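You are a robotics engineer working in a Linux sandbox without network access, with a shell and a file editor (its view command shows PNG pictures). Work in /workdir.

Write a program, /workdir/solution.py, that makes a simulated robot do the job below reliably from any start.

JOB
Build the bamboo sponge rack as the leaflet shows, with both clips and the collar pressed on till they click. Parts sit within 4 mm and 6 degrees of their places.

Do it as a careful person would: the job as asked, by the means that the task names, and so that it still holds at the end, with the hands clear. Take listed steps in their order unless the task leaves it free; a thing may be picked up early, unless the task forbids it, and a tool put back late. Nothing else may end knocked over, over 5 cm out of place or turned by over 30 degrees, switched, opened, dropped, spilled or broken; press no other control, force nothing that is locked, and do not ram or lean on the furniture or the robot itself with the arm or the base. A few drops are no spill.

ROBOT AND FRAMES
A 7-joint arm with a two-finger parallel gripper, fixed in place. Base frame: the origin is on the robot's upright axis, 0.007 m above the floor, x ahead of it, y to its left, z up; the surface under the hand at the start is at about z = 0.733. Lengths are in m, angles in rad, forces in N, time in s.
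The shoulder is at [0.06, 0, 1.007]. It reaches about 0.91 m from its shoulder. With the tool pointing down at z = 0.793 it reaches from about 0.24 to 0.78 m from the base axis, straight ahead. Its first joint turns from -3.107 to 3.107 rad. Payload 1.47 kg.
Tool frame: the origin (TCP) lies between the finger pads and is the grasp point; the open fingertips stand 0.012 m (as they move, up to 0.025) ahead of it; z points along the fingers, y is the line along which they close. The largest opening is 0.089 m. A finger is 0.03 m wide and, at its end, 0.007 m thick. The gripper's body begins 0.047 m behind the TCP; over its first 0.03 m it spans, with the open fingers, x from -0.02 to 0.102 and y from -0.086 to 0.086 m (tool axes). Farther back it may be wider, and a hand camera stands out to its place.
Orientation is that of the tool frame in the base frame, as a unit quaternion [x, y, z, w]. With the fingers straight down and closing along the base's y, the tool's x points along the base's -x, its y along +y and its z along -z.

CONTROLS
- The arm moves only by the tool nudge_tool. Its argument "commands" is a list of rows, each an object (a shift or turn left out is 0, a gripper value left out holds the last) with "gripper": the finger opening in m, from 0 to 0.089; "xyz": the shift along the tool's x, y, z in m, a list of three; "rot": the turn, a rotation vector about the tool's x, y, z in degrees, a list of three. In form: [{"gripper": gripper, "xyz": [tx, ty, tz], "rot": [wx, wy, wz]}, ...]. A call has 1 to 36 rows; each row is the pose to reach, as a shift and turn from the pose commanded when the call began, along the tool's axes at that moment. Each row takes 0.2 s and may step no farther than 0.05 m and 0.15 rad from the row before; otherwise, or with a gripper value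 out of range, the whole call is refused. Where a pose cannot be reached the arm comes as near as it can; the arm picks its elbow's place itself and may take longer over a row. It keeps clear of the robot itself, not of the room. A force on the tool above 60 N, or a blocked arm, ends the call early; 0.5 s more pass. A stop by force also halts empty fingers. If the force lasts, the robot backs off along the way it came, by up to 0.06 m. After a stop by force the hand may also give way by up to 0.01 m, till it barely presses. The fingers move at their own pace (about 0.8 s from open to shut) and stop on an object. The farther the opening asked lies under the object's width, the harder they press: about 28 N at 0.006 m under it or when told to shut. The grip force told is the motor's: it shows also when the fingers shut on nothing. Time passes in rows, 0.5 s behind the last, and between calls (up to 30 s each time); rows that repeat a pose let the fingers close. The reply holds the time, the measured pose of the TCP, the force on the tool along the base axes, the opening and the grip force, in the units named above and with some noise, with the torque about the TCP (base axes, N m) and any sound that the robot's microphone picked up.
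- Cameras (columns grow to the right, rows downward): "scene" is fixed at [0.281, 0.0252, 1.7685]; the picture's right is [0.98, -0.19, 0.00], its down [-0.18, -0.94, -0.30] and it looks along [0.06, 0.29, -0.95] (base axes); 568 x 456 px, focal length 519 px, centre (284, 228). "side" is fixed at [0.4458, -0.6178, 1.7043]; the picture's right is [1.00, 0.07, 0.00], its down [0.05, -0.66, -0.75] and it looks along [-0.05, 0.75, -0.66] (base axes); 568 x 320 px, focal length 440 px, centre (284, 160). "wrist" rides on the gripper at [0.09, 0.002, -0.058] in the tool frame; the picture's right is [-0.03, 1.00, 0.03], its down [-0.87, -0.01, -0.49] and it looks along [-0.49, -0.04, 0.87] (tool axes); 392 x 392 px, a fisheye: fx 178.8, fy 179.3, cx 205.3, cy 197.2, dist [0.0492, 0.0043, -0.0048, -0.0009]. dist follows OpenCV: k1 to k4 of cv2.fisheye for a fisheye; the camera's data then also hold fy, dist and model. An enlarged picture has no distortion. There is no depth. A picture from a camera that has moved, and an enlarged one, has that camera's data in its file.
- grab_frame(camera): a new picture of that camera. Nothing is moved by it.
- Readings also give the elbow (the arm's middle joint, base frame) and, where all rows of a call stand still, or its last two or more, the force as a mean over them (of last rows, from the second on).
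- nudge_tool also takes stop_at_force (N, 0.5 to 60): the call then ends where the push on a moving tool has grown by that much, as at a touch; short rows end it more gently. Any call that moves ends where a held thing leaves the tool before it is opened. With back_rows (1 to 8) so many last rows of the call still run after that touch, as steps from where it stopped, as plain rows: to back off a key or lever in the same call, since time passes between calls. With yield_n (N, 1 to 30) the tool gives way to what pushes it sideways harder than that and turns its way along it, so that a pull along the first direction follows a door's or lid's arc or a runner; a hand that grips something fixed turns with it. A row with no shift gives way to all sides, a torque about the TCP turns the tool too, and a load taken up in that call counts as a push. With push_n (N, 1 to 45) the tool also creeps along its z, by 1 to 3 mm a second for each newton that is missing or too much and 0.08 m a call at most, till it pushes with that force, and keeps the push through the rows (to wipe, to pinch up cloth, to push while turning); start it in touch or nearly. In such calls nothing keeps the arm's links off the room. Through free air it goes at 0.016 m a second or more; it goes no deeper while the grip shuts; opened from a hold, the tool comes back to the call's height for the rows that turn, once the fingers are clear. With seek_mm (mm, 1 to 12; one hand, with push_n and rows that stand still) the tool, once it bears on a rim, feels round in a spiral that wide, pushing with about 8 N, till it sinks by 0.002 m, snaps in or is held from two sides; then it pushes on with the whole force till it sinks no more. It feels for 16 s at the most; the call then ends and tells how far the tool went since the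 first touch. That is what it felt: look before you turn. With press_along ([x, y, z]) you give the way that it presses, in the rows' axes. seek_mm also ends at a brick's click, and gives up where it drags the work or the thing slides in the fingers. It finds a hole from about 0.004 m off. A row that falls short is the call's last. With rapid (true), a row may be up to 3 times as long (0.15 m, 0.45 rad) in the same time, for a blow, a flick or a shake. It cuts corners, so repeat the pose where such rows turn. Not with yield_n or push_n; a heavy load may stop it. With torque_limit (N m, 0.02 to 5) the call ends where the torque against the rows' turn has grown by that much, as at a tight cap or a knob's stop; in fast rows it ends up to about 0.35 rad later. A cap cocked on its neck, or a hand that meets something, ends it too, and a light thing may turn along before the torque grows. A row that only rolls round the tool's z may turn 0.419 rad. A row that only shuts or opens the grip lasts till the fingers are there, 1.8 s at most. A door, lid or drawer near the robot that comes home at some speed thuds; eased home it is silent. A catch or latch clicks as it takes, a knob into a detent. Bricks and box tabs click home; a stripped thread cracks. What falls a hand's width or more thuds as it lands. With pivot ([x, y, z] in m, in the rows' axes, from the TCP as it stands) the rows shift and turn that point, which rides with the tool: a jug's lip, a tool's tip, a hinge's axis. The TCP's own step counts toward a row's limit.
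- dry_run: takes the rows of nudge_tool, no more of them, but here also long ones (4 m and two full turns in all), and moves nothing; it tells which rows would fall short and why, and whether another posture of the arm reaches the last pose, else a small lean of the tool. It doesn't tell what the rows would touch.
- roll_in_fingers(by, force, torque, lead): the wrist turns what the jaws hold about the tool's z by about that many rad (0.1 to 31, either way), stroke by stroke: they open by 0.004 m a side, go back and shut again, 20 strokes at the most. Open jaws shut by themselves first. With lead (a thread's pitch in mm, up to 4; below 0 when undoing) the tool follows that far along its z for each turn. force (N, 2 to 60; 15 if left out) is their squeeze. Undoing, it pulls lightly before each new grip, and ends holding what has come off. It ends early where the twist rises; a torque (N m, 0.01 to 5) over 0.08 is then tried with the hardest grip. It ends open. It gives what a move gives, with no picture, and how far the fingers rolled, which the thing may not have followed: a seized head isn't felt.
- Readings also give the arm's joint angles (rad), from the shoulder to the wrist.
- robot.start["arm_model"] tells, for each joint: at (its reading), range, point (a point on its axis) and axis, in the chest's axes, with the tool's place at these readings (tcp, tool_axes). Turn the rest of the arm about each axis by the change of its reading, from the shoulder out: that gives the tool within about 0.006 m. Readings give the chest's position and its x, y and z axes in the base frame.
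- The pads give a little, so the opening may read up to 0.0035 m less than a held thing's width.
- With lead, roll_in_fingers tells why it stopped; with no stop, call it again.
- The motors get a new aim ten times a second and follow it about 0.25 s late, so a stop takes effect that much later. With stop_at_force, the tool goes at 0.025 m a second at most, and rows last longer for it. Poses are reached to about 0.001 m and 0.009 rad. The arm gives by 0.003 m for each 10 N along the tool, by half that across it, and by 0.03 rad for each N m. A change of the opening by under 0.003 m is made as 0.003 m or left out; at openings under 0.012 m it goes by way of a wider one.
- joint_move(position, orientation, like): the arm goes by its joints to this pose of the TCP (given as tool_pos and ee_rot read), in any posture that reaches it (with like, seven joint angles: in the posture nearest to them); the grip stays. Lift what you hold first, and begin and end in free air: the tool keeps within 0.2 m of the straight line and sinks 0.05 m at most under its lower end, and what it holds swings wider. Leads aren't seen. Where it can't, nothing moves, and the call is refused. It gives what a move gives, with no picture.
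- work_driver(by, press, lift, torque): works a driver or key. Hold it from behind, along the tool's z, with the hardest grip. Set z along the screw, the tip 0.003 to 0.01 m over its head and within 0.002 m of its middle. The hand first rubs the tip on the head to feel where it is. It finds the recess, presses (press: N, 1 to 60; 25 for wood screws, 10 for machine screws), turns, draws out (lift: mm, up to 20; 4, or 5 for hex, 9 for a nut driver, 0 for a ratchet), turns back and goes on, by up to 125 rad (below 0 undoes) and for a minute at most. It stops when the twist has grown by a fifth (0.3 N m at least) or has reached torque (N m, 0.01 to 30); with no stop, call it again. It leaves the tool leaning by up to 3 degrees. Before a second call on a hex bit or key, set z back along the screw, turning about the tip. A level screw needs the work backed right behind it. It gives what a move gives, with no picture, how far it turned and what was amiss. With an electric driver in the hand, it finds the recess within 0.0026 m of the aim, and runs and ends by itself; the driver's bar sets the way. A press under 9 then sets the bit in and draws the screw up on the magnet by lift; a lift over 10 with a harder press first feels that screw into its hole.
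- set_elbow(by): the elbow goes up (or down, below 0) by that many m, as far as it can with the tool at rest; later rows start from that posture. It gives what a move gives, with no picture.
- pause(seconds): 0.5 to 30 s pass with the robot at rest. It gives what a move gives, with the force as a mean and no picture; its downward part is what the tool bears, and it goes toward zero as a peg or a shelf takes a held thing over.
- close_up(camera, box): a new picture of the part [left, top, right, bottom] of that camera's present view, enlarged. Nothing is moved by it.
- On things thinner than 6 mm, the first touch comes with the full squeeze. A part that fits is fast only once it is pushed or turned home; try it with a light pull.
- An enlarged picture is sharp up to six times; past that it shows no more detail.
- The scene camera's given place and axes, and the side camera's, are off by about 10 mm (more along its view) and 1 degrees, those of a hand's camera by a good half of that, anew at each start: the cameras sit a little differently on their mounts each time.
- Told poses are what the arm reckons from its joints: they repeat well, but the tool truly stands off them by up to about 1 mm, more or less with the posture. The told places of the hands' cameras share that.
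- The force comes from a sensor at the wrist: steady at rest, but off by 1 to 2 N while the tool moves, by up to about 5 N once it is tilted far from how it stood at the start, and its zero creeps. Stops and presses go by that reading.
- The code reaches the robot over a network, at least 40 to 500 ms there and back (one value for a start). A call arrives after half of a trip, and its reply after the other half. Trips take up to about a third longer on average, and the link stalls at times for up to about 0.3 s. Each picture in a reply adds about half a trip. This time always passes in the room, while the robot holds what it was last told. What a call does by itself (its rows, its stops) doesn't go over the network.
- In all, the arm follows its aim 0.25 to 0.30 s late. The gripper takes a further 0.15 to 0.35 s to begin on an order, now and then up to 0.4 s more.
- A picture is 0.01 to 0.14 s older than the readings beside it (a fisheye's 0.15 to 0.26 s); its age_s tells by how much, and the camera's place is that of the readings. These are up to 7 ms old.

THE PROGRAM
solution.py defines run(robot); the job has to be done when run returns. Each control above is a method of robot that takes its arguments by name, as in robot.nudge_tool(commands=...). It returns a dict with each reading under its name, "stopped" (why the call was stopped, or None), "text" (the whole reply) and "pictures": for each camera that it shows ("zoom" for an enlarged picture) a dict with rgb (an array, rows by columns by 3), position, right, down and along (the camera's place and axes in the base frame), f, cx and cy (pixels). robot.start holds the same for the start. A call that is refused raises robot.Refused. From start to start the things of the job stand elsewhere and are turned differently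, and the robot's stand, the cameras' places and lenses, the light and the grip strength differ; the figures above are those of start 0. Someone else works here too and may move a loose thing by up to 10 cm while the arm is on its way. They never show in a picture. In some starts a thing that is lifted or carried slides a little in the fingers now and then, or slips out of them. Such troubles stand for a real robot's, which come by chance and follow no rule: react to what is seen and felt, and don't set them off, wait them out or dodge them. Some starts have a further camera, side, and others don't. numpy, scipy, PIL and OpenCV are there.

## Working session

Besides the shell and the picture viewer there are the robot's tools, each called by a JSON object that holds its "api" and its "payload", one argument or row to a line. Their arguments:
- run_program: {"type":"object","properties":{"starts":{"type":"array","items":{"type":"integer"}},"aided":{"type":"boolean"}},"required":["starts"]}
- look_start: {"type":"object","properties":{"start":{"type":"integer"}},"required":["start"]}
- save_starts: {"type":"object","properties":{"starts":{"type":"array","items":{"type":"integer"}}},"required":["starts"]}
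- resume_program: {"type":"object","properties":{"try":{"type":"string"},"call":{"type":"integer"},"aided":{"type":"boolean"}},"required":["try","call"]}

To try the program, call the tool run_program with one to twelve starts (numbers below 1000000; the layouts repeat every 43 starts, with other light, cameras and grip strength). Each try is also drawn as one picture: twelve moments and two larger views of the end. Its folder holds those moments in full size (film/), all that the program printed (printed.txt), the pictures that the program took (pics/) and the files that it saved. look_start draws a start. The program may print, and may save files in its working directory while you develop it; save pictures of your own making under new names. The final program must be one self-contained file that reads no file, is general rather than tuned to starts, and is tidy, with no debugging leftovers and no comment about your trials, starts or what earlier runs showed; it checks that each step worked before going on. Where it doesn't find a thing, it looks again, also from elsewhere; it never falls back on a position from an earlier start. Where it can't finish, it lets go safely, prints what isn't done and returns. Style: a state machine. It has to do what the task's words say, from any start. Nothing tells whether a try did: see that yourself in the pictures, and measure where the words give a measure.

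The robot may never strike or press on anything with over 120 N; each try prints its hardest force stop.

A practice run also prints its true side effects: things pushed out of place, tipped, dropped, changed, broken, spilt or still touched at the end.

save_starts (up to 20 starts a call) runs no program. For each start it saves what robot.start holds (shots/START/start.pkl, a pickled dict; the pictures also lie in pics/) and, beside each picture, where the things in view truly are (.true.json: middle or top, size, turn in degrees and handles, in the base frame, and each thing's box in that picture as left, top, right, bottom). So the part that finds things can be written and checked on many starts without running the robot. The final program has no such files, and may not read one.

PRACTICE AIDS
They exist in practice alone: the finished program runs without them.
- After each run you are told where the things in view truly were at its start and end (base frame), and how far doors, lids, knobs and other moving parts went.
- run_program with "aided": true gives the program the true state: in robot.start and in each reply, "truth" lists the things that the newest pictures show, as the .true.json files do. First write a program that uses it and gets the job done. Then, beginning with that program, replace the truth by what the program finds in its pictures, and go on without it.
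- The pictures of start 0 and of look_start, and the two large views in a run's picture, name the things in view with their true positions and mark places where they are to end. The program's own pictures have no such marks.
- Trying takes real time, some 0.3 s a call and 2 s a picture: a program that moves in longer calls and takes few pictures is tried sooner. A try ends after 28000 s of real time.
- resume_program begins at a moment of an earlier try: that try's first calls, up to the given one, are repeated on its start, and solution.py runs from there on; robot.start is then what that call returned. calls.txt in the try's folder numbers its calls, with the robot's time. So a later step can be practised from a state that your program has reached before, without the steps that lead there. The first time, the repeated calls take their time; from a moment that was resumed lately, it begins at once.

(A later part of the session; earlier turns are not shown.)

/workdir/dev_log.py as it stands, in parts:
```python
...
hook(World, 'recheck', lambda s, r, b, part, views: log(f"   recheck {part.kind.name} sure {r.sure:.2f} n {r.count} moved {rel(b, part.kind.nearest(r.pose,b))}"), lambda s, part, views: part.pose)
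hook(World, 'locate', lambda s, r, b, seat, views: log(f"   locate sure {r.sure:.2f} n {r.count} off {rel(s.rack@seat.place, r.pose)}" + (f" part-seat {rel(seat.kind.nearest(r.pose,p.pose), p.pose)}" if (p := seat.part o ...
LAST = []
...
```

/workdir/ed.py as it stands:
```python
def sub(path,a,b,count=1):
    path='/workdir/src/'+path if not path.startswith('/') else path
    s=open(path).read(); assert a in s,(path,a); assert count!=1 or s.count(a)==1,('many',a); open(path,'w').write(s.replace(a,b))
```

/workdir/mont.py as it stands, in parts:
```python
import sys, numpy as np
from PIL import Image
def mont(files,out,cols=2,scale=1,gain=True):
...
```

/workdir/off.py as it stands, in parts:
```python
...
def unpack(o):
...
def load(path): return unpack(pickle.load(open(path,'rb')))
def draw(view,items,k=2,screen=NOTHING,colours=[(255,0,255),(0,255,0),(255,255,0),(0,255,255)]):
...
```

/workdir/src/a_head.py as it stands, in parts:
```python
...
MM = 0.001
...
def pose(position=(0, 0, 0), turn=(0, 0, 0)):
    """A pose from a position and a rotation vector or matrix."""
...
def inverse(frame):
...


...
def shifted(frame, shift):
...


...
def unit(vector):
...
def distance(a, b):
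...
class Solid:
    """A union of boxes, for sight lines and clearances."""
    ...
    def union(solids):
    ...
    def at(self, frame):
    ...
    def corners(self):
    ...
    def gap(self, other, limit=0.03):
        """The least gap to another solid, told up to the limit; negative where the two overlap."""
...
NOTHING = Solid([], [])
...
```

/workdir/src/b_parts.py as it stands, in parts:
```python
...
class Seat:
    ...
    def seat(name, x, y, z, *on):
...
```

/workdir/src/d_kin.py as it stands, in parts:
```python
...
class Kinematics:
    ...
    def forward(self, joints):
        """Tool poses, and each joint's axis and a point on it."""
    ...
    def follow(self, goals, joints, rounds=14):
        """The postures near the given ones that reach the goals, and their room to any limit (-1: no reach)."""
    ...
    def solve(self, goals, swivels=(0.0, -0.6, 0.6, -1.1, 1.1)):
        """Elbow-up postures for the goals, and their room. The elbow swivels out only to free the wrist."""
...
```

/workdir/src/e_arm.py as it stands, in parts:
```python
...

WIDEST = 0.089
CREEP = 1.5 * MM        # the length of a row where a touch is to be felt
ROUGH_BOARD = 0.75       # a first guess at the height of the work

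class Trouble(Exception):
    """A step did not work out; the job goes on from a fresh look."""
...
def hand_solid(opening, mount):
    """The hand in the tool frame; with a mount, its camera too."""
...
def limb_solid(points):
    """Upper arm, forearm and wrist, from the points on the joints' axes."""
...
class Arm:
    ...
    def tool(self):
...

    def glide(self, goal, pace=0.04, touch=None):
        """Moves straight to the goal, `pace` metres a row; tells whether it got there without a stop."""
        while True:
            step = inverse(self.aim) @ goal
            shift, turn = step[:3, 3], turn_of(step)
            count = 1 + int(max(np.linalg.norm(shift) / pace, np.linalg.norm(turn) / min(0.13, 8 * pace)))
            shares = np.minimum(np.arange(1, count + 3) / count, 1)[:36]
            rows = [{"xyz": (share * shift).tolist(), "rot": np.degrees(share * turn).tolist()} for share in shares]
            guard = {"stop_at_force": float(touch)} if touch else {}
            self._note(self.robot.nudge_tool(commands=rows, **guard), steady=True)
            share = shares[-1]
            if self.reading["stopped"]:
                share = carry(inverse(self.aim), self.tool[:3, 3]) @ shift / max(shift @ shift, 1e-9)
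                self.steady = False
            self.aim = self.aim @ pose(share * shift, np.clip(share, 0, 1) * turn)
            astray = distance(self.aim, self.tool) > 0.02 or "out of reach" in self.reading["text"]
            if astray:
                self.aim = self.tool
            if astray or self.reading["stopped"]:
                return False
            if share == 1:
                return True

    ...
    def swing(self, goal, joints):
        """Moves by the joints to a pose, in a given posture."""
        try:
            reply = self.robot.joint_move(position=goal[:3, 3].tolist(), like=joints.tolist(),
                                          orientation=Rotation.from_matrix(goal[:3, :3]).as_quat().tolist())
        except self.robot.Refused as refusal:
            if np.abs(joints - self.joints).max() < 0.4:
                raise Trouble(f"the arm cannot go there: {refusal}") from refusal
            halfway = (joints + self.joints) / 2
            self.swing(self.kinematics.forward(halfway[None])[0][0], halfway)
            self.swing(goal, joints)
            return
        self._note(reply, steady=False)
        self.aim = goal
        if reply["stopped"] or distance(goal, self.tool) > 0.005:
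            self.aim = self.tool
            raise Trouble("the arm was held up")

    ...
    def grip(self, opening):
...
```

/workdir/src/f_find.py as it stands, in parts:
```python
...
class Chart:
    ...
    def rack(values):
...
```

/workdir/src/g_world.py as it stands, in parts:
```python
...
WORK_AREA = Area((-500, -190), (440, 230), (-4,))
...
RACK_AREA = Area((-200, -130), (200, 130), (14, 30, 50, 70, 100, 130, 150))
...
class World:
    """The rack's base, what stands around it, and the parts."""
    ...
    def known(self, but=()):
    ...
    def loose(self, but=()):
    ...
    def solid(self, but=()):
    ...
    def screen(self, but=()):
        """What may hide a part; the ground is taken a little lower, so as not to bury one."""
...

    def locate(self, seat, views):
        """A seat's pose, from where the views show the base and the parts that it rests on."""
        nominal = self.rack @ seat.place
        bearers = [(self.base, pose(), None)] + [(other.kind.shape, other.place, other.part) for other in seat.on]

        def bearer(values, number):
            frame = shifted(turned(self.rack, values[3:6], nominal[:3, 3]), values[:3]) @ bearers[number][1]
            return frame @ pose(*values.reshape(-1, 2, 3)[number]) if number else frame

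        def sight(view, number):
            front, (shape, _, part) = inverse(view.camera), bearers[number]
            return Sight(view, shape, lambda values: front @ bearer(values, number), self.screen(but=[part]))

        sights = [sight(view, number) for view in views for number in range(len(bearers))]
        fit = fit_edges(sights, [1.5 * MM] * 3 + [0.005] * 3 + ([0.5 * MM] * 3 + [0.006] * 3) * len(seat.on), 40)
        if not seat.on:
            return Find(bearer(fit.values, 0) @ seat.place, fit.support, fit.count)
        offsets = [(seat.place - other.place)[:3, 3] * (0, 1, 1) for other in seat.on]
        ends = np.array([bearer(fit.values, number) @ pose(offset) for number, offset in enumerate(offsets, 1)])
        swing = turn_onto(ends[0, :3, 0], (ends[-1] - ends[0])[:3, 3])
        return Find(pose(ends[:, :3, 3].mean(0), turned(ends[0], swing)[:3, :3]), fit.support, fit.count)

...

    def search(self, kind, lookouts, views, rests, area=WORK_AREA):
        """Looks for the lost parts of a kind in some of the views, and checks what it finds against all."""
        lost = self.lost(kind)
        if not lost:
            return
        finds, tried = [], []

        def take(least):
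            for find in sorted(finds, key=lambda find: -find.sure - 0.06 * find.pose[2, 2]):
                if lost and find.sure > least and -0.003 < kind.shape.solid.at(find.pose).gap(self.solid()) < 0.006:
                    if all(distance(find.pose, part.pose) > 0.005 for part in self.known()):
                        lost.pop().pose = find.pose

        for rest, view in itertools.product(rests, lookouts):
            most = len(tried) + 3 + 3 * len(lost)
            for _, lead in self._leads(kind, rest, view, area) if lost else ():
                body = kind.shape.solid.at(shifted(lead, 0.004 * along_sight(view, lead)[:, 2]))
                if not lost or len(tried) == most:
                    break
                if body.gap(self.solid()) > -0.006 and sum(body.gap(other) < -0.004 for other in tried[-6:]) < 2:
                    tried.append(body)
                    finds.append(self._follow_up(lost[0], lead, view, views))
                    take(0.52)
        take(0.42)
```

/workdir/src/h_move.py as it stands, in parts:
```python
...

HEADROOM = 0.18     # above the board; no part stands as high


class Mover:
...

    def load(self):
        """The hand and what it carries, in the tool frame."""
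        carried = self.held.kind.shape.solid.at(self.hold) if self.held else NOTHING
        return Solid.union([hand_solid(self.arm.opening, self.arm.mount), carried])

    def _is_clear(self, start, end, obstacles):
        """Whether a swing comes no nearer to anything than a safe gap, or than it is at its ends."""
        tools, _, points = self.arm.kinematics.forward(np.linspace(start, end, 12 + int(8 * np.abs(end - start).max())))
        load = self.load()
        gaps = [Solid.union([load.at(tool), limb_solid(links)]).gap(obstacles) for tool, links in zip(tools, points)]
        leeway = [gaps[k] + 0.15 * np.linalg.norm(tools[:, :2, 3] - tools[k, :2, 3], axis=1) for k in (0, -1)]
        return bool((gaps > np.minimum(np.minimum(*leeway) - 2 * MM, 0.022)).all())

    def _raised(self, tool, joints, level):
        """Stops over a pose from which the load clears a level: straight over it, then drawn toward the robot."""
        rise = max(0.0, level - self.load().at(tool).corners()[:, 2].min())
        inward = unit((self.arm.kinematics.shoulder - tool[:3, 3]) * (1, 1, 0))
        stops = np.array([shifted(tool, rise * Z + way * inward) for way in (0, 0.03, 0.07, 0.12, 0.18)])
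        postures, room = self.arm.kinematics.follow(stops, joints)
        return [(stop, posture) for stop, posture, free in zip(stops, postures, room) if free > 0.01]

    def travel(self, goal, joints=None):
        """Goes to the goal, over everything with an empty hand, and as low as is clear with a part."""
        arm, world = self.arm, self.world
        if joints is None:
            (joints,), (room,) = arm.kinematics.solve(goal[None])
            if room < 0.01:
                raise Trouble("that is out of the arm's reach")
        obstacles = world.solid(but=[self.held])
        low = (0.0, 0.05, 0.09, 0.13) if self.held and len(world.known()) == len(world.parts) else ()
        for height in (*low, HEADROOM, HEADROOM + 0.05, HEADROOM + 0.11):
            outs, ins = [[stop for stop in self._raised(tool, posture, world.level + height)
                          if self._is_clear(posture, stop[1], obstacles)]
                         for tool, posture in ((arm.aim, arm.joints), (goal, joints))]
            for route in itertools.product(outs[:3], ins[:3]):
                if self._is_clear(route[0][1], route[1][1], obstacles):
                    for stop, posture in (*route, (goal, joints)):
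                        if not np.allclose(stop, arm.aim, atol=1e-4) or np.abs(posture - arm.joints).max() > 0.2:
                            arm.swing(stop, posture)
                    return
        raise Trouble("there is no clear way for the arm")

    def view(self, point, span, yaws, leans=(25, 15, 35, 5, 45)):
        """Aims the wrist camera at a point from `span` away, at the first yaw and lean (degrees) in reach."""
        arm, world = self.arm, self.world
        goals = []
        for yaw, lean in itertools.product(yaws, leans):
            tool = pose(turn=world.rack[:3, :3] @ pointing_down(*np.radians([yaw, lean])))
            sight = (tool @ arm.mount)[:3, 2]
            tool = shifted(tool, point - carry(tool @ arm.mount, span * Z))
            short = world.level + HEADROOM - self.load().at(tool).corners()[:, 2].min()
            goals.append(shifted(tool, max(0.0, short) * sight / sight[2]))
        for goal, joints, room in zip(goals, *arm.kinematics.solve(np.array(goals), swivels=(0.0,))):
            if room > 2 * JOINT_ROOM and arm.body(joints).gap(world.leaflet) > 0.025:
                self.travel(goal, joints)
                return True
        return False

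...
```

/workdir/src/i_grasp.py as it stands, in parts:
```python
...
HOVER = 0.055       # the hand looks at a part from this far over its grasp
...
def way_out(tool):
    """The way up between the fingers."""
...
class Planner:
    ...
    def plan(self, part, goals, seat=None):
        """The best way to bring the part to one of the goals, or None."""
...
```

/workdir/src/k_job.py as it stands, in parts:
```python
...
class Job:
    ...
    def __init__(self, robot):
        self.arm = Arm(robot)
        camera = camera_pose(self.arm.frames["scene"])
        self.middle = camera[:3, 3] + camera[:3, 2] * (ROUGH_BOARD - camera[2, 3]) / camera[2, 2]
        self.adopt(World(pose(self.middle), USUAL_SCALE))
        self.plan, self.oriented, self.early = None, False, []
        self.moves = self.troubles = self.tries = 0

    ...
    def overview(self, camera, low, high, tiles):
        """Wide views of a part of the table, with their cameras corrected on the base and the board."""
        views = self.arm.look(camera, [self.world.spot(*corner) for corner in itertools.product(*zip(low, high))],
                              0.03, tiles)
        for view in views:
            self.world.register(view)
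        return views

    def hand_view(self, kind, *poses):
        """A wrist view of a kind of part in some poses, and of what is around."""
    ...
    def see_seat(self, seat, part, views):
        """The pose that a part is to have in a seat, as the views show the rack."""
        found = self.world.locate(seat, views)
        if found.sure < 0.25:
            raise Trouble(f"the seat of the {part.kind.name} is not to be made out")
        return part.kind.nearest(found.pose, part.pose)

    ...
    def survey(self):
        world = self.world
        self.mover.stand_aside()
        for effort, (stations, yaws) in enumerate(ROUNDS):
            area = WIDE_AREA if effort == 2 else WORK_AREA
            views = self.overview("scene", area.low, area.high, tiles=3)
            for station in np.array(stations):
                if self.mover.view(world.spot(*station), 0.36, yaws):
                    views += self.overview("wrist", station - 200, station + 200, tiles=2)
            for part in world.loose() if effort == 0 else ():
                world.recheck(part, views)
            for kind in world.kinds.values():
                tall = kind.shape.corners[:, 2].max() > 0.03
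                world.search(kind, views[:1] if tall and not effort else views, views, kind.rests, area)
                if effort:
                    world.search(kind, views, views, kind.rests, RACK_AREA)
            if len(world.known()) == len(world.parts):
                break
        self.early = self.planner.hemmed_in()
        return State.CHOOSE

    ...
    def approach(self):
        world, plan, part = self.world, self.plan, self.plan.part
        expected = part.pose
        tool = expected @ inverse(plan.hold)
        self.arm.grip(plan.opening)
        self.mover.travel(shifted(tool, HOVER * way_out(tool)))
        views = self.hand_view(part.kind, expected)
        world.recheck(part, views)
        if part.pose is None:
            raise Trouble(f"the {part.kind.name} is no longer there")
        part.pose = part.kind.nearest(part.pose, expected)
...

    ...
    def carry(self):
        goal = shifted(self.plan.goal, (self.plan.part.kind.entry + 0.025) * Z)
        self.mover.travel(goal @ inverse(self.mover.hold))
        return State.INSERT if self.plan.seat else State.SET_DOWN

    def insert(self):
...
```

```bash
cd /workdir; grep -v "view " runs/012_start0/log.txt | sed -n '/== CHOOSE/,$p' | head -90 | cut -c1-260; grep -A1 "==" runs/012_start0/log.txt | grep "==" | head -3
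```

```text
== CHOOSE real 73 sim 60.7
   PLAN end panel seat 0 cost 0.5 from [238.4  58.3  68.3] to [-124.1   -0.    81.6] w 10 open 26/26 lean [0.1 0.1] tcp [-0.  57.2 61.4]
== APPROACH real 73 sim 60.7
      t 91.7 at [293.8 -18.6 267.5] F [-0.5  0.2  0. ] w 25.6  
      t 93.3 at [237.8   1.2 205.1] F [-0.5 -0.4  0. ] w 25.6  
      t 94.3 at [238.6   1.2 184.5] F [-0.3  0.  -0.1] w 25.6  
      t 95.5 at [238.3   1.  184.6] F [-0.5 -0.1 -0.4] w 25.6  
   recheck end panel sure 0.66 n 257 moved [ 1.  -0.5  0.1][ 0.2  0.2 -0.1]
== GRASP real 85 sim 95.5
      t 97.6 at [239.9  -0.2 174. ] F [-0.7 -0.2  0.1] w 25.6  
      t 101.8 at [239.3   0.1 129.6] F [-0.7 -0.1  0.1] w 25.6  
      t 103.9 at [239.5   0.1 129.8] F [-0.5 -0.4  0. ] w 9.6  
      t 106.5 at [239.4   0.  159.3] F [-0.1  0.2 -0.9] w 9.6  
== CARRY real 92 sim 106.5
      t 108.2 at [ 195.1 -111.2  160. ] F [ 0.6 -1.  -0.2] w 10.0  
      t 110.2 at [121.7 -38.9 173.5] F [-2.9  2.5 -0.6] w 0.0 the held thing left the tool; the commanded pose is now the measured one 
   TROUBLE
== RECOVER real 97 sim 110.2
      t 112.4 at [128.9 -40.1 174. ] F [-0.4  0.  -0.1] w 26.0  
      t 115.0 at [136.  -41.6 204.8] F [-0.4 -0.2 -0.5] w 26.0  
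== SURVEY real 100 sim 115.0
      t 116.1 at [128.7 -39.9 204.7] F [-0.7 -0.4 -0.1] w 26.0  
      t 117.9 at [ 292.8 -299.9  281.6] F [-0.1 -0.1 -0.2] w 26.0  
      t 119.2 at [ 292.6 -299.3  281.7] F [-0.3 -0.1 -0.1] w 26.0  
      t 126.3 at [-289.5  -19.7  267.8] F [-0.7 -0.2 -0.2] w 26.0  
      t 127.6 at [-289.3  -19.3  267.9] F [-0.5 -0.3 -0.2] w 26.0  
      t 131.8 at [ 11.2 -18.8 267.3] F [-0.1 -0.1  0. ] w 26.0  
      t 133.0 at [ 11.2 -18.8 267.3] F [-0.3 -0.1  0. ] w 26.0  
      t 136.7 at [293.6 -19.1 267.6] F [0.  0.  0.4] w 26.0  
      t 137.9 at [293.1 -19.1 267.8] F [-0.1 -0.4  0. ] w 26.0  
   recheck end panel sure 0.09 n 678 moved [ 1.6  0.5 -1.4][0.6 0.5 1.4]
   recheck end panel sure 0.57 n 951 moved [-0.2  1.4  0.1][ 0.  -0.1  0. ]
   recheck brush holder sure 0.77 n 373 moved [-0.1  0.   0. ][-0. -0. -0.]
   recheck scourer holder sure 0.77 n 303 moved [-0.   0.1 -0. ][ 0. -0.  0.]
   recheck brush collar sure 0.09 n 258 moved [-0.2 -0.9  2.9][-11.8   2.4  -0. ]
   recheck rail clip sure 0.70 n 255 moved [-0.2  0.3  0.4][-0.   0.1 -0. ]
   recheck rail clip sure 0.81 n 190 moved [ 0.1 -0.   0. ][ 0.  -0.   0.3]
   recheck slat sure 0.69 n 450 moved [-0.3  0.2 -0.6][ 0.6 -0.8  0.1]
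   recheck slat sure 0.74 n 682 moved [ 0.   0.  -0.1][0. 0. 0.]
   recheck slat sure 0.68 n 485 moved [0. 0. 0.][ 0.1  0.  -0. ]
   recheck slat sure 0.67 n 467 moved [0. 0. 0.][0. 0. 0.]
   recheck cloth rail sure 0.46 n 354 moved [0.1 0.  0.1][-0.1  0.   0. ]
      t 161.6 at [321.9   6.3 267.3] F [0.  0.5 0.4] w 26.0  
      t 162.8 at [321.8   6.4 267.3] F [0.1 0.4 0.3] w 26.0  
      t 166.7 at [ 31.2   7.  267.1] F [-0.1  0.5  0.2] w 26.0  
      t 167.9 at [ 31.1   7.1 267.3] F [0.  0.5 0.1] w 26.0  
      t 171.2 at [-260.6    7.6  267.6] F [-0.2  0.2  0.8] w 26.0  
      t 172.4 at [-260.5    7.5  267.7] F [0.1 0.1 0.2] w 26.0  
    panel [193.2 -31.   20.3]T92;  panel [189.6  59.7  68.3]T0; holder [309.8 105.6  46.3]T0; holder [313.4  -1.4  20.8]T0; collar [ 256.2 -110.6    9. ]T0; l clip [ 120.  -129.8    8. ]T0; l clip [  50.3 -127.1    7.9]T0; slat [-420.6   -6.5    6.1]T6; slat [
== CHOOSE real 306 sim 172.4
   PLAN end panel seat 0 cost 7.2 from [193.2 -31.   20.3] to [-124.1   -0.    81.6] w 37 open 53/53 lean [45.  46.8] tcp [-8.9 57.2 13.2]
== APPROACH real 306 sim 172.4
      t 206.4 at [-261.4    6.9  267.6] F [0.2 0.3 0. ] w 52.8  
      t 211.0 at [ 175.5 -116.1  207.5] F [-0.9 -0.8 -0.9] w 52.8  
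      t 212.3 at [185.5 -88.2  84.5] F [-1.  -0.9 -0.3] w 52.8  
      t 213.6 at [185.4 -87.9  85. ] F [-0.8 -1.1 -0.5] w 52.8  
   recheck end panel sure 0.65 n 335 moved [ 0.4 -0.3 -0.5][ 0.4 -0.   0.1]
== GRASP real 322 sim 213.6
      t 216.4 at [185.6 -89.1  73.1] F [-0.6 -0.9 -0.3] w 52.8  
      t 220.5 at [186.  -89.   29.1] F [-0.7 -1.1 -0.5] w 52.8  
      t 222.7 at [186.  -89.1  29.2] F [-0.5 -1.1 -0.2] w 36.8  
      t 225.2 at [185.8 -89.3  59.1] F [-0.6 -0.7 -1.4] w 36.8  
== CARRY real 329 sim 225.2
      t 227.8 at [185.5 -89.4 209.1] F [-1.  -1.  -1.2] w 36.8  
      t 232.3 at [-133.    57.3  261.4] F [-1.  -0.9 -1.3] w 36.8  
      t 233.6 at [-132.9   56.9  138.1] F [-0.2 -1.4 -1.3] w 36.8  
== INSERT real 338 sim 233.6
      t 234.8 at [-133.2   57.2  137.6] F [-0.8 -1.2 -0.9] w 36.8  
   hold sure [0.62] n 243 change [-0.1 -0.1  0.4][ 0.2 -0.2  0.3]
   locate sure 0.53 n 300 off [-0.   0.2  0.6][0.1 0.7 0.1] part-seat [ 0.4  0.1 42.1][-0.1 -0.9 -0.1]
      t 238.5 at [-133.1   57.4  117.5] F [-0.9 -0.8 -1.4] w 36.8  
   hold sure [0.64] n 243 change [-0.   0.  -0.1][-0.   0.4 -0. ]
   locate sure 0.55 n 159 off [0.9 0.4 0.1][-0.1 -0.3 -0.1] part-seat [-1.  -0.1 22.5][0.1 1.  0.1]
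      t 241.3 at [-132.4   58.1  116.5] F [-0.6 -1.3 -1.3] w 36.8  
   hold sure [0.65] n 244 change [0.  0.  0.1][ 0.1 -0.1  0.1]
   locate sure 0.57 n 193 off [0.9 0.1 0.2][-0.  -0.2 -0. ] part-seat [ 0.3  0.3 21.8][ 0.  -0.1 -0.1]
      t 244.4 at [-132.3   57.9  115.8] F [-1.1 -0.8 -1.3] w 36.8  
      t 246.2 at [-132.2   57.9  112.2] F [-1.  -1.1 -0.4] w 36.8 stopped in row 5: the force on the tool changed by as much as was asked; the commanded pose now lies on the row's line, as far along as the tool got 
      t 247.4 at [-132.2   57.9  112.3] F [-1.1 -1.  -0.7] w 36.8  
   hold sure [0.66] n 244 change [-0.  0. -0.][ 0.  -0.1 -0. ]
   locate sure 0.59 n 174 off [-4.5 -0.8  3.5][-0.2  0.2 -0.1] part-seat [ 5.5  1.4 14.5][-0.1 -0.8 -0.1]
      t 250.5 at [-132.9   57.7  134.4] F [-1.1 -1.1 -1.4] w 36.8  
== INSERT real 359 sim 250.5
   hold sure [0.63] n 242 change [ 0.  -0.   0.1][ 0.  -0.3  0. ]
   locate sure 0.50 n 297 off [0.1 0.1 0.3][0.1 0.7 0.1] part-seat [ 1.   0.2 39.1][-0.3 -1.6 -0.3]
      t 254.0 at [-133.    57.3  117.4] F [-1.1 -1.2 -1.1] w 36.8  
   hold sure [0.66] n 242 change [-0.1  0.  -0. ][-0.   0.5 -0. ]
   locate sure 0.45 n 238 off [-1.2  0.2  0.5][ 0.1 -0.3  0.3] part-seat [ 1.5  0.1 22.3][-0.1  1.2 -0. ]
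      t 256.8 at [-135.    57.2  117.8] F [-1.2 -1.2 -1.6] w 36.8  
   hold sure [0.65] n 244 change [ 0.1 -0.  -0.1][-0.1 -0.  -0.1]
== ORIENT real 1 sim 0.0
== SURVEY real 32 sim 40.5
== CHOOSE real 73 sim 60.7
```

View /workdir/runs/012_start0/film.png

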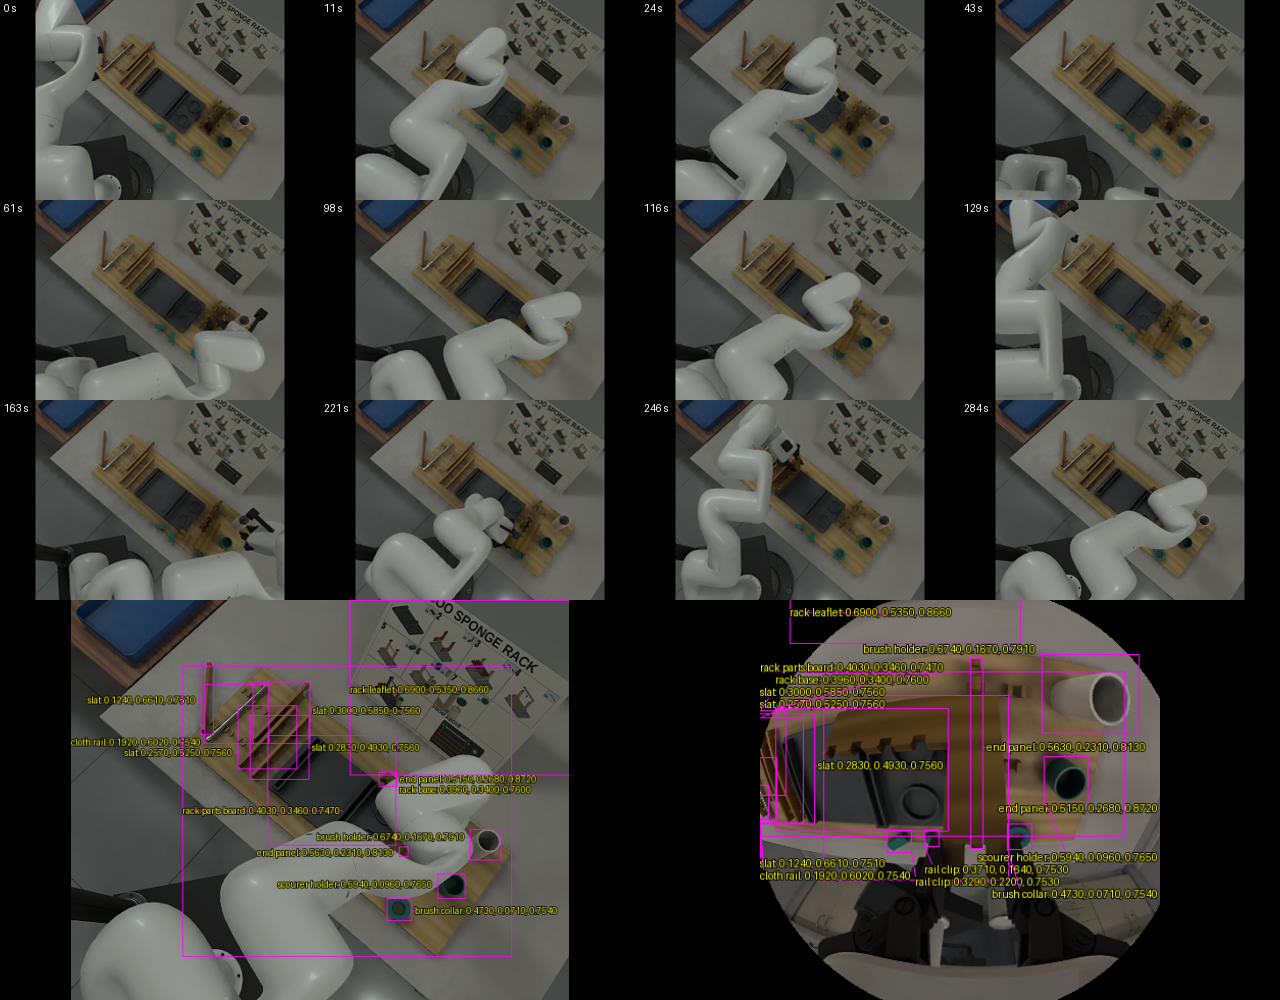

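```bash
cd /workdir && sed -n '/t 256.8/,$p' runs/012_start0/log.txt | cut -c1-200; grep -n "left the tool" -B3 -A3 runs/012_start0/calls.txt | cut -c1-300 | head -20
cat > sv.py <<'E'
"""sv.py RUN n n n : overlays of logged views (the world as it stood at the NEXT view)"""
from off import *
def world_of(s):
    w=World(s['rack'],s['scale']); w.leaflet=Solid(*s['leaflet'])
    for p,q,P,i in zip(w.parts,w.seats,s['poses'],s['seats']): p.pose,q.part=P,None if i is None else w.parts[i]
    return w
def getv(run,n):
    d=sorted(glob.glob(f'/workdir/runs/{run}*'))[0]
    v,s=pickle.load(open(f'{d}/v{n:03d}.pkl','rb')); return unpack(v)[0],s,world_of(s)
if __name__=='__main__':
    ims=[]; size=int(sys.argv[2])
    for n in map(int,sys.argv[3:]):
        v,s,w=getv(sys.argv[1],n)
        try: _,s2,w=getv(sys.argv[1],n+1)
        except Exception: s2=s
        if s['held'] is not None and v.tool is not None: w.parts[s['held']].pose=v.tool@(s2['hold'] if s2['held']==s['held'] else s['hold'])
        ims.append(draw(v,[(w.base,w.rack,2)]+[(p.kind.shape,p.pose,int(p not in w.loose())) for p in w.known()],size/max(v.rgb.shape),w.screen()))
    mont(ims,'/tmp/m.png',min(len(ims),1600//size),1,False)
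E
grep -B1 "locate" runs/012_start0/log.txt | head -0; grep -A2 "view" runs/012_start0/log.txt | grep -B2 locate | grep view | tr '\n' ' '
```

```text
      t 256.8 at [-135.    57.2  117.8] F [-1.2 -1.2 -1.6] w 36.8  
   view 29 wrist (784, 755)
   hold sure [0.65] n 244 change [ 0.1 -0.  -0.1][-0.1 -0.  -0.1]
   locate sure 0.54 n 150 off [1.1 0.3 0.2][-0.1 -0.1 -0.1] part-seat [-2.3 -0.2 22.6][ 0.3 -0.1  0.6]
      t 259.8 at [-131.8   58.4  117.4] F [-0.7 -0.9 -1.6] w 36.8  
   view 30 wrist (784, 748)
   hold sure [0.65] n 244 change [0. 0. 0.][ 0.1 -0.1  0. ]
   locate sure 0.52 n 198 off [0.6 0.2 0.2][-0.  -0.7 -0.2] part-seat [ 0.5  0.7 22.5][-0.1  0.4 -0.2]
      t 262.9 at [-132.8   57.9  115.3] F [-1.  -0.9 -1.5] w 36.8  
      t 267.0 at [-133.1   58.1   94.9] F [-2.  -0.8  3.4] w 36.8  
   view 31 wrist (744, 784)
   hold sure [0.62] n 186 change [-0.4  0.1  0.2][0.3 0.5 0.1]
   locate sure 0.41 n 210 off [-0.5  0.2  1.2][-0.3  0.2 -0.1] part-seat [ 0.6  0.8 -1. ][ 0.1 -0.5 -0.5]
== RELEASE real 383 sim 267.0
      t 269.8 at [-133.1   58.1   94.9] F [-1.6 -0.8 -0.2] w 36.8  
      t 271.9 at [-133.1   58.1   94.9] F [-1.3 -0.8 -0.4] w 53.2  
      t 274.3 at [-133.    58.   150.3] F [-1.  -1.1 -1.1] w 53.2  
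== CHECK real 388 sim 274.3
   view 32 wrist (784, 754)
   locate sure 0.51 n 478 off [ 0.2 -0.   0. ][ 0.2  0.  -0.1] part-seat [-0.1  0.9  0.3][-0.3 -0.2 -0.2]
   sits True sure 0.66
== CHOOSE real 389 sim 274.3
   PLAN end panel seat 1 cost 1.7 from [189.6  59.7  68.3] to [41.1  0.  81.6] w 10 open 26/26 lean [0.1 0. ] tcp [ 0.  57.2 61.4]
== APPROACH real 390 sim 274.3
      t 278.1 at [-132.9   58.   150.2] F [-1.1 -1.1 -1.1] w 36.8  
      t 279.4 at [-132.8   58.6  235.5] F [-1.2 -0.9 -1.8] w 36.8  
      t 281.4 at [189.6   1.9 203.8] F [ 0.  -0.5 -1.1] w 36.8  
      t 282.4 at [189.    2.6 184.3] F [-0.1 -0.3 -0.7] w 36.8  
      t 283.6 at [188.9   2.6 184.7] F [-0.1 -0.4 -0.9] w 36.8  
   view 33 wrist (784, 278)
   recheck end panel sure 0.18 n 261 moved [ 1.6 -0.3  0.9][0.  0.5 0.5]
   TROUBLE
   view 23 wrist (784, 702)    view 24 wrist (784, 757)    view 25 wrist (784, 747)    view 26 wrist (784, 762)    view 27 wrist (784, 705)    view 28 wrist (783, 759)    view 29 wrist (784, 755)    view 30 wrist (784, 748)    view 31 wrist (744, 784)    view 32 wrist (784, 754) 
```

```bash
cd /workdir && python3 - <<'E'
from ed import sub
s=open('src/h_move.py').read()
a=s.index('    def load(self)'); b=s.index('    def view(self')
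s=s[:a]+'''    def load(self):
        """The hand and what it carries, in the tool frame."""
        carried = self.held.kind.shape.solid.at(self.hold) if self.held else NOTHING
        return Solid.union([hand_solid(self.arm.opening, self.arm.mount), carried])

    def _gaps(self, start, end, load, obstacles):
        """The gaps to the obstacles along a swing, and the tool's level distances from the swing's two ends."""
        tools, _, points = self.arm.kinematics.forward(np.linspace(start, end, 12 + int(12 * np.abs(end - start).max())))
        gaps = [Solid.union([load.at(tool), limb_solid(links)]).gap(obstacles) for tool, links in zip(tools, points)]
        return np.array(gaps), np.linalg.norm(tools[:, :2, 3] - tools[[0, -1], None, :2, 3], axis=2)

    def _raised(self, tool, joints, load, level, obstacles):
        """Stops over a pose from which the load clears a level: straight over it, then drawn toward the robot."""
        rise = max(0.0, level - load.at(tool).corners()[:, 2].min())
        inward = unit((self.arm.kinematics.shoulder - tool[:3, 3]) * (1, 1, 0))
        stops = np.array([shifted(tool, rise * Z + way * inward) for way in (0, 0.03, 0.07, 0.12, 0.18)])
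        for stop, posture, room in zip(stops, *self.arm.kinematics.follow(stops, joints)):
            if room > 0.01:
                gaps, ways = self._gaps(joints, posture, load, obstacles)
                if (gaps > np.minimum(gaps[0] - 2 * MM + 0.15 * ways[0], SAFE_GAP)).all():
                    yield stop, posture

    def _route(self, goal, joints, arriving):
        """Two stops on the way to the goal: over everything with an empty hand, as low as is clear with a part."""
        arm, world, leaving = self.arm, self.world, self.load()
        obstacles = world.solid(but=[self.held])
        low = (0.0, 0.05, 0.08, 0.12) if self.held and len(world.known()) == len(world.parts) else ()
        for height in (*low, HEADROOM, HEADROOM + 0.05, HEADROOM + 0.11):
            stops = [itertools.islice(self._raised(*end, world.level + height, obstacles), 1 if height in low else 3)
                     for end in ((arm.aim, arm.joints, leaving), (goal, joints, arriving))]
            for first, second in itertools.product(*stops):
                gaps, ways = self._gaps(first[1], second[1], Solid.union([leaving, arriving]), obstacles)
                if (gaps > np.minimum(0.01 + 0.15 * ways.min(0), SAFE_GAP)).all():
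                    return first, second
        raise Trouble("there is no clear way for the arm")

    def travel(self, goal, joints=None, opening=None):
        """Goes to the goal; an empty hand can take a new opening on the way."""
        arm = self.arm
        if joints is None:
            (joints,), (room,) = arm.kinematics.solve(goal[None])
            if room < 0.01:
                raise Trouble("that is out of the arm's reach")
        first, second = self._route(goal, joints, self.load() if opening is None else hand_solid(opening, arm.mount))
        arm.swing(*first)
        if opening is not None:
            arm.grip(opening)
        arm.swing(*second)
        arm.swing(goal, joints)

'''+s[b:]
open('src/h_move.py','w').write(s)
sub('h_move.py','no part stands as high\n','no part stands as high\nSAFE_GAP = 0.022\n')
sub('e_arm.py','''in a given posture."""
        try:''','''in a given posture."""
        if np.allclose(goal, self.aim, atol=1e-4) and np.abs(joints - self.joints).max() < 0.2:
            return
        try:''')
sub('e_arm.py','''        if reply["stopped"] or distance(goal, self.tool) > 0.005:
            self.aim = self.tool
''','''        if reply["stopped"] or distance(goal, self.tool) > 0.005:
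            self._lose_aim()
''')
sub('e_arm.py','''            astray = distance(self.aim, self.tool) > 0.02 or "out of reach" in self.reading["text"]
            if astray:
                self.aim = self.tool
''','''            astray = distance(self.aim, self.tool) > 0.02 or any(words in self.reading["text"] for words in ASTRAY)
            if astray:
                self._lose_aim()
''')
sub('e_arm.py','''    def glide(self''','''    def _lose_aim(self):
        """After a move that went astray, takes the pose where the arm comes to rest as the commanded one."""
        self.rest()
        self.aim = self.tool

    def glide(self''')
sub('e_arm.py','WIDEST = 0.089\n','WIDEST = 0.089\nASTRAY = ("out of reach", "now the measured one")\n')
sub('k_job.py','''        self.arm.grip(plan.opening)
        self.mover.travel(shifted(tool, HOVER * way_out(tool)))
''','''        self.mover.travel(shifted(tool, HOVER * way_out(tool)), opening=plan.opening)
''')
sub('k_job.py','''        found = self.world.locate(seat, views)
''','''        for view in views:
            view.blind = Solid.union([view.blind, part.solid])
        self.seat_views = self.seat_views[:1] + self.seat_views[1:][-1:] + views
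        found = self.world.locate(seat, self.seat_views, part)
''')
sub('k_job.py','''as the views show the rack."""
        for''','''as these and the last few views show the rack."""
        for''')
sub('k_job.py','self.plan, self.oriented, self.early = None, False, []','self.plan, self.oriented, self.early, self.seat_views = None, False, [], []')
sub('k_job.py','''        self.mover.travel(goal @ inverse(self.mover.hold))
''','''        self.mover.travel(goal @ inverse(self.mover.hold))
        self.seat_views = []
''')
sub('g_world.py','def locate(self, seat, views):','def locate(self, seat, views, newcomer):')
sub('g_world.py','front @ bearer(values, number), self.screen(but=[part]))','front @ bearer(values, number), self.screen(but=[part, newcomer]))')
sub('/workdir/dev_log.py','lambda s, r, b, seat, views: log','lambda s, r, b, seat, views, p: log')
sub('/workdir/dev_log.py','(p := seat.part or J[0].plan.part).pose','p.pose')
sub('k_job.py','''                tall = kind.shape.corners[:, 2].max() > 0.03
                world.search(kind, views[:1] if tall and not effort else views, views, kind.rests, area)
                if effort:
                    world.search(kind, views, views, kind.rests, RACK_AREA)
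''','''                world.search(kind, views, area, thorough=effort > 0)
            for kind in world.kinds.values() if effort else ():
                world.search(kind, views, RACK_AREA)
''')
sub('g_world.py','''    def search(self, kind, lookouts, views, rests, area=WORK_AREA):
        """Looks for the lost parts of a kind in some of the views, and checks what it finds against all."""
''','''    def search(self, kind, views, area, thorough=False):
        """Looks for the lost parts of a kind. Unless thorough, it looks for what stands tall in the first view only."""
''')
sub('g_world.py','''        for rest, view in itertools.product(rests, lookouts):
''','''        quick, slow = [], []
        for rest, view in itertools.product(kind.rests, views):
            tall = carry(pose(turn=rest.turn), kind.shape.corners)[:, 2].max() > 0.03
            (slow if tall and view is not views[0] else quick).append((rest, view))
        for rest, view in quick + slow * thorough:
''')
E
./build.sh dev dev_log.py; python3 sv.py 012 520 23 24 26
```

```text
(no output)
```

View /tmp/m.png

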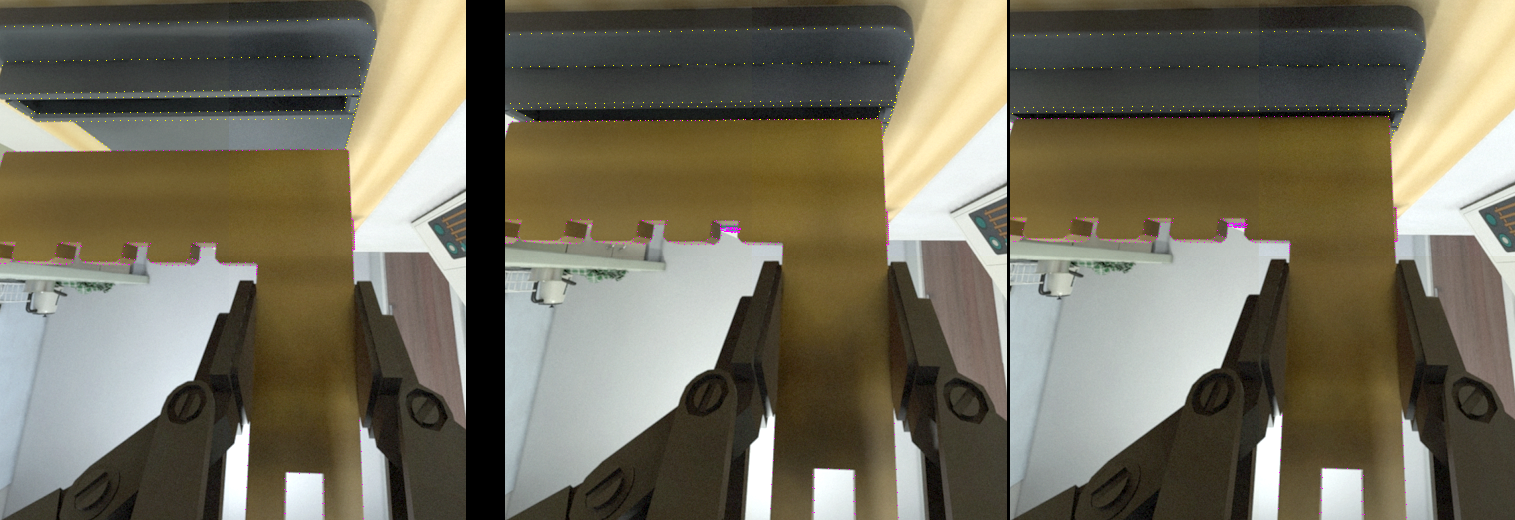

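{"api": "run_program", "payload": {
  "starts": [0]
}}

```text
start 0: the program ran to its end; ended at 280 s after 183 calls; force stops 0; side effects: none; picture: runs/013_start0/film.png
truly, at the start (base frame, m): end panel middle [0.562, 0.23, 0.813], turned 129.0 degrees; end panel middle [0.592, 0.192, 0.813], turned 129.0 degrees; slat middle [0.283, 0.493, 0.756], turned -141.0 degrees; slat middle [0.257, 0.525, 0.756], turned -141.0 degrees; slat middle [0.3, 0.585, 0.756], turned -141.0 degrees; slat middle [0.124, 0.661, 0.751], turned 80.0 degrees; cloth rail middle [0.192, 0.602, 0.754], turned -143.0 degrees; brush holder middle [0.674, 0.167, 0.791], turned -115.0 degrees; scourer holder middle [0.594, 0.096, 0.765], turned 170.0 degrees; rail clip middle [0.371, 0.164, 0.753], turned 152.0 degrees; rail clip middle [0.329, 0.22, 0.753], turned -106.0 degrees; brush collar middle [0.465, 0.077, 0.754], turned -65.0 degrees; rack base middle [0.396, 0.34, 0.76], turned -51.0 degrees; rack parts board middle [0.403, 0.346, 0.747], turned -51.0 degrees
truly, at the end (base frame, m): end panel middle [0.562, 0.23, 0.813], turned 129.0 degrees; end panel middle [0.378, 0.481, 0.774], turned 22.0 degrees; slat middle [0.527, 0.372, 0.756], turned 120.0 degrees; slat middle [0.257, 0.525, 0.756], turned -141.0 degrees; slat middle [0.3, 0.585, 0.756], turned -141.0 degrees; slat middle [0.124, 0.661, 0.751], turned 80.0 degrees; cloth rail middle [0.192, 0.602, 0.754], turned -143.0 degrees; brush holder middle [0.674, 0.167, 0.791], turned -115.0 degrees; scourer holder middle [0.594, 0.096, 0.765], turned 170.0 degrees; rail clip middle [0.371, 0.164, 0.753], turned 152.0 degrees; rail clip middle [0.329, 0.22, 0.753], turned -106.0 degrees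; brush collar middle [0.465, 0.077, 0.754], turned -65.0 degrees; rack base middle [0.396, 0.34, 0.76], turned -51.0 degrees; rack parts board middle [0.403, 0.346, 0.747], turned -51.0 degrees; rack leaflet middle [0.69, 0.535, 0.866], turned -53.0 degrees
Could not bring it over its goal: the arm was held up.
Could not plan the next move: no end panel is to be had.
real 367 troubles 8 open 12
```

```bash
cd /workdir && sed -n '/== CHOOSE/,$p' runs/013_start0/log.txt | grep -v "view\|recheck" | head -48 | cut -c1-200;  sed -n '/== CHOOSE/,$p' runs/013_start0/log.txt | grep "PLAN\|LOST\|;" | cut -c1-250; grep -n "left" runs/013_start0/calls.txt | cut -c1-400
```

```text
== CHOOSE real 139 sim 106.2
   PLAN end panel seat 0 cost 0.5 from [239.3  58.5  68.6] to [-124.5    0.    81.9] w 10 open 26/26 lean [0.1 0.1] tcp [-0.  57.4 61.6]
== APPROACH real 139 sim 106.2
      t 116.3 at [-262.     6.5  267.7] F [-0.4  0.8  0. ] w 26.0  
      t 118.9 at [237.6   1.9 204.6] F [-0.3 -0.2  0.1] w 26.0  
      t 120.6 at [239.    1.4 185.6] F [-0.5 -0.3 -0.4] w 26.0  
      t 121.8 at [239.4   1.5 185.4] F [-0.5 -0.1 -0.2] w 26.0  
== GRASP real 145 sim 121.8
      t 124.0 at [239.7  -0.2 175. ] F [-0.5 -0.6  0.2] w 26.0  
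      t 128.1 at [239.4   0.1 130.5] F [-0.2  0.   0. ] w 26.0  
      t 130.2 at [239.4   0.1 130.6] F [-0.2 -0.2  0. ] w 9.6  
      t 132.9 at [239.5  -0.3 160.6] F [-0.2 -0.3 -0.7] w 9.6  
== CARRY real 152 sim 132.9
      t 134.7 at [238.9  -0.2 310.2] F [-0.7 -0.6 -0.2] w 9.6  
      t 137.9 at [-69.8  65.2 311.1] F [-2.   1.4  0.6] w 0.0 the held thing left the tool; the commanded pose is now the measured one 
      t 139.1 at [-66.3  65.9 310.9] F [-0.4 -0.5 -0.1] w 0.0  
   TROUBLE
== RECOVER real 157 sim 139.1
      t 141.3 at [-66.3  65.9 310.8] F [-0.5 -0.5 -0.1] w 26.0  
      t 143.8 at [-66.   65.7 340.8] F [-0.5 -0.3 -0.3] w 26.0  
== SURVEY real 159 sim 143.8
      t 146.3 at [ 291.9 -299.8  283.1] F [ 0.2 -0.3  0.3] w 26.0  
      t 147.6 at [ 291.9 -299.6  283.1] F [ 0.  -0.3  0.3] w 26.0  
      t 155.1 at [-291.   -19.4  267.7] F [-0.1 -0.4  0. ] w 26.0  
      t 156.3 at [-290.4  -19.2  267.7] F [-0.1 -0.3  0. ] w 26.0  
      t 157.5 at [-290.4  -19.2  267.7] F [-0.1 -0.4  0. ] w 26.0  
      t 161.9 at [ 11.8 -18.8 267.8] F [-0.1 -0.3 -0.3] w 26.0  
      t 163.1 at [ 11.9 -18.9 267.9] F [ 0.  -0.3 -0.2] w 26.0  
      t 166.7 at [294.8 -18.6 267.7] F [-0.5 -0.9  0.2] w 26.0  
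      t 167.9 at [294.6 -18.5 267.8] F [-0.2 -0.5  0. ] w 26.0  
      t 199.8 at [322.3   7.6 267.9] F [0.3 0.8 0.1] w 26.0  
      t 201.0 at [322.    7.7 267.8] F [0.4 0.3 0.1] w 26.0  
      t 204.9 at [ 30.2   7.2 267.5] F [0.2 0.2 0.3] w 26.0  
      t 206.1 at [ 30.3   7.2 267.5] F [0.3 0.1 0.3] w 26.0  
      t 210.1 at [-260.2    7.7  267.5] F [0.5 0.7 0. ] w 26.0  
      t 211.4 at [-260.4    7.6  267.4] F [0.5 0.7 0. ] w 26.0  
    panel [-120.2   75.    29.7]T99;  panel [190.3  58.5  68.7]T0; holder [310.8 105.9  46.5]T0; holder [314.5  -1.4  20.9]T0; collar [ 247.4 -113.6    9. ]T0; l clip [ 120.3 -130.3    7.9]T0; l clip 
== CHOOSE real 328 sim 211.4
   PLAN slat seat None cost 2.3 from [-190.1    9.5   11.1] to [ 58.5 121.9  10.7] w 9 open 25/25 lean [15.  14.9] tcp [24.1  0.  22.2]
== APPROACH real 329 sim 211.4
      t 245.0 at [-262.6    7.   267.3] F [0.  0.7 0.2] w 26.0  
      t 247.8 at [-189.6   34.   207.7] F [-0.4  0.2 -0.6] w 26.0  
      t 249.0 at [-190.1   33.8   88.6] F [-0.3  0.7  0.2] w 26.0  
      t 250.3 at [-190.2   34.    88.3] F [-0.1  0.1 -0.6] w 26.0  
== GRASP real 342 sim 250.3
      t 252.4 at [-190.1   33.7   76.9] F [-0.3 -0.1 -0.7] w 26.0  
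      t 256.6 at [-190.    34.3   33.3] F [-0.4  0.  -0.3] w 26.0  
      t 258.8 at [-190.    34.3   33.4] F [-0.4  0.1 -0.3] w 8.8  
   PLAN end panel seat 0 cost 0.5 from [239.3  58.5  68.6] to [-124.5    0.    81.9] w 10 open 26/26 lean [0.1 0.1] tcp [-0.  57.4 61.6]
      t 137.9 at [-69.8  65.2 311.1] F [-2.   1.4  0.6] w 0.0 the held thing left the tool; the commanded pose is now the measured one 
    panel [-120.2   75.    29.7]T99;  panel [190.3  58.5  68.7]T0; holder [310.8 105.9  46.5]T0; holder [314.5  -1.4  20.9]T0; collar [ 247.4 -113.6    9. ]T0; l clip [ 120.3 -130.3    7.9]T0; l clip [  50.5 -127.5    7.8]T0; slat [-231.2    9.5   11
   PLAN slat seat None cost 2.3 from [-190.1    9.5   11.1] to [ 58.5 121.9  10.7] w 9 open 25/25 lean [15.  14.9] tcp [24.1  0.  22.2]
      t 273.0 at [ 82.8 118.5  33.5] F [-0.3  0.4  0.3] w 8.8 stopped in row 12: the force on the tool changed by as much as was asked; the commanded pose now lies on the row's line, as far along as the tool got 
```

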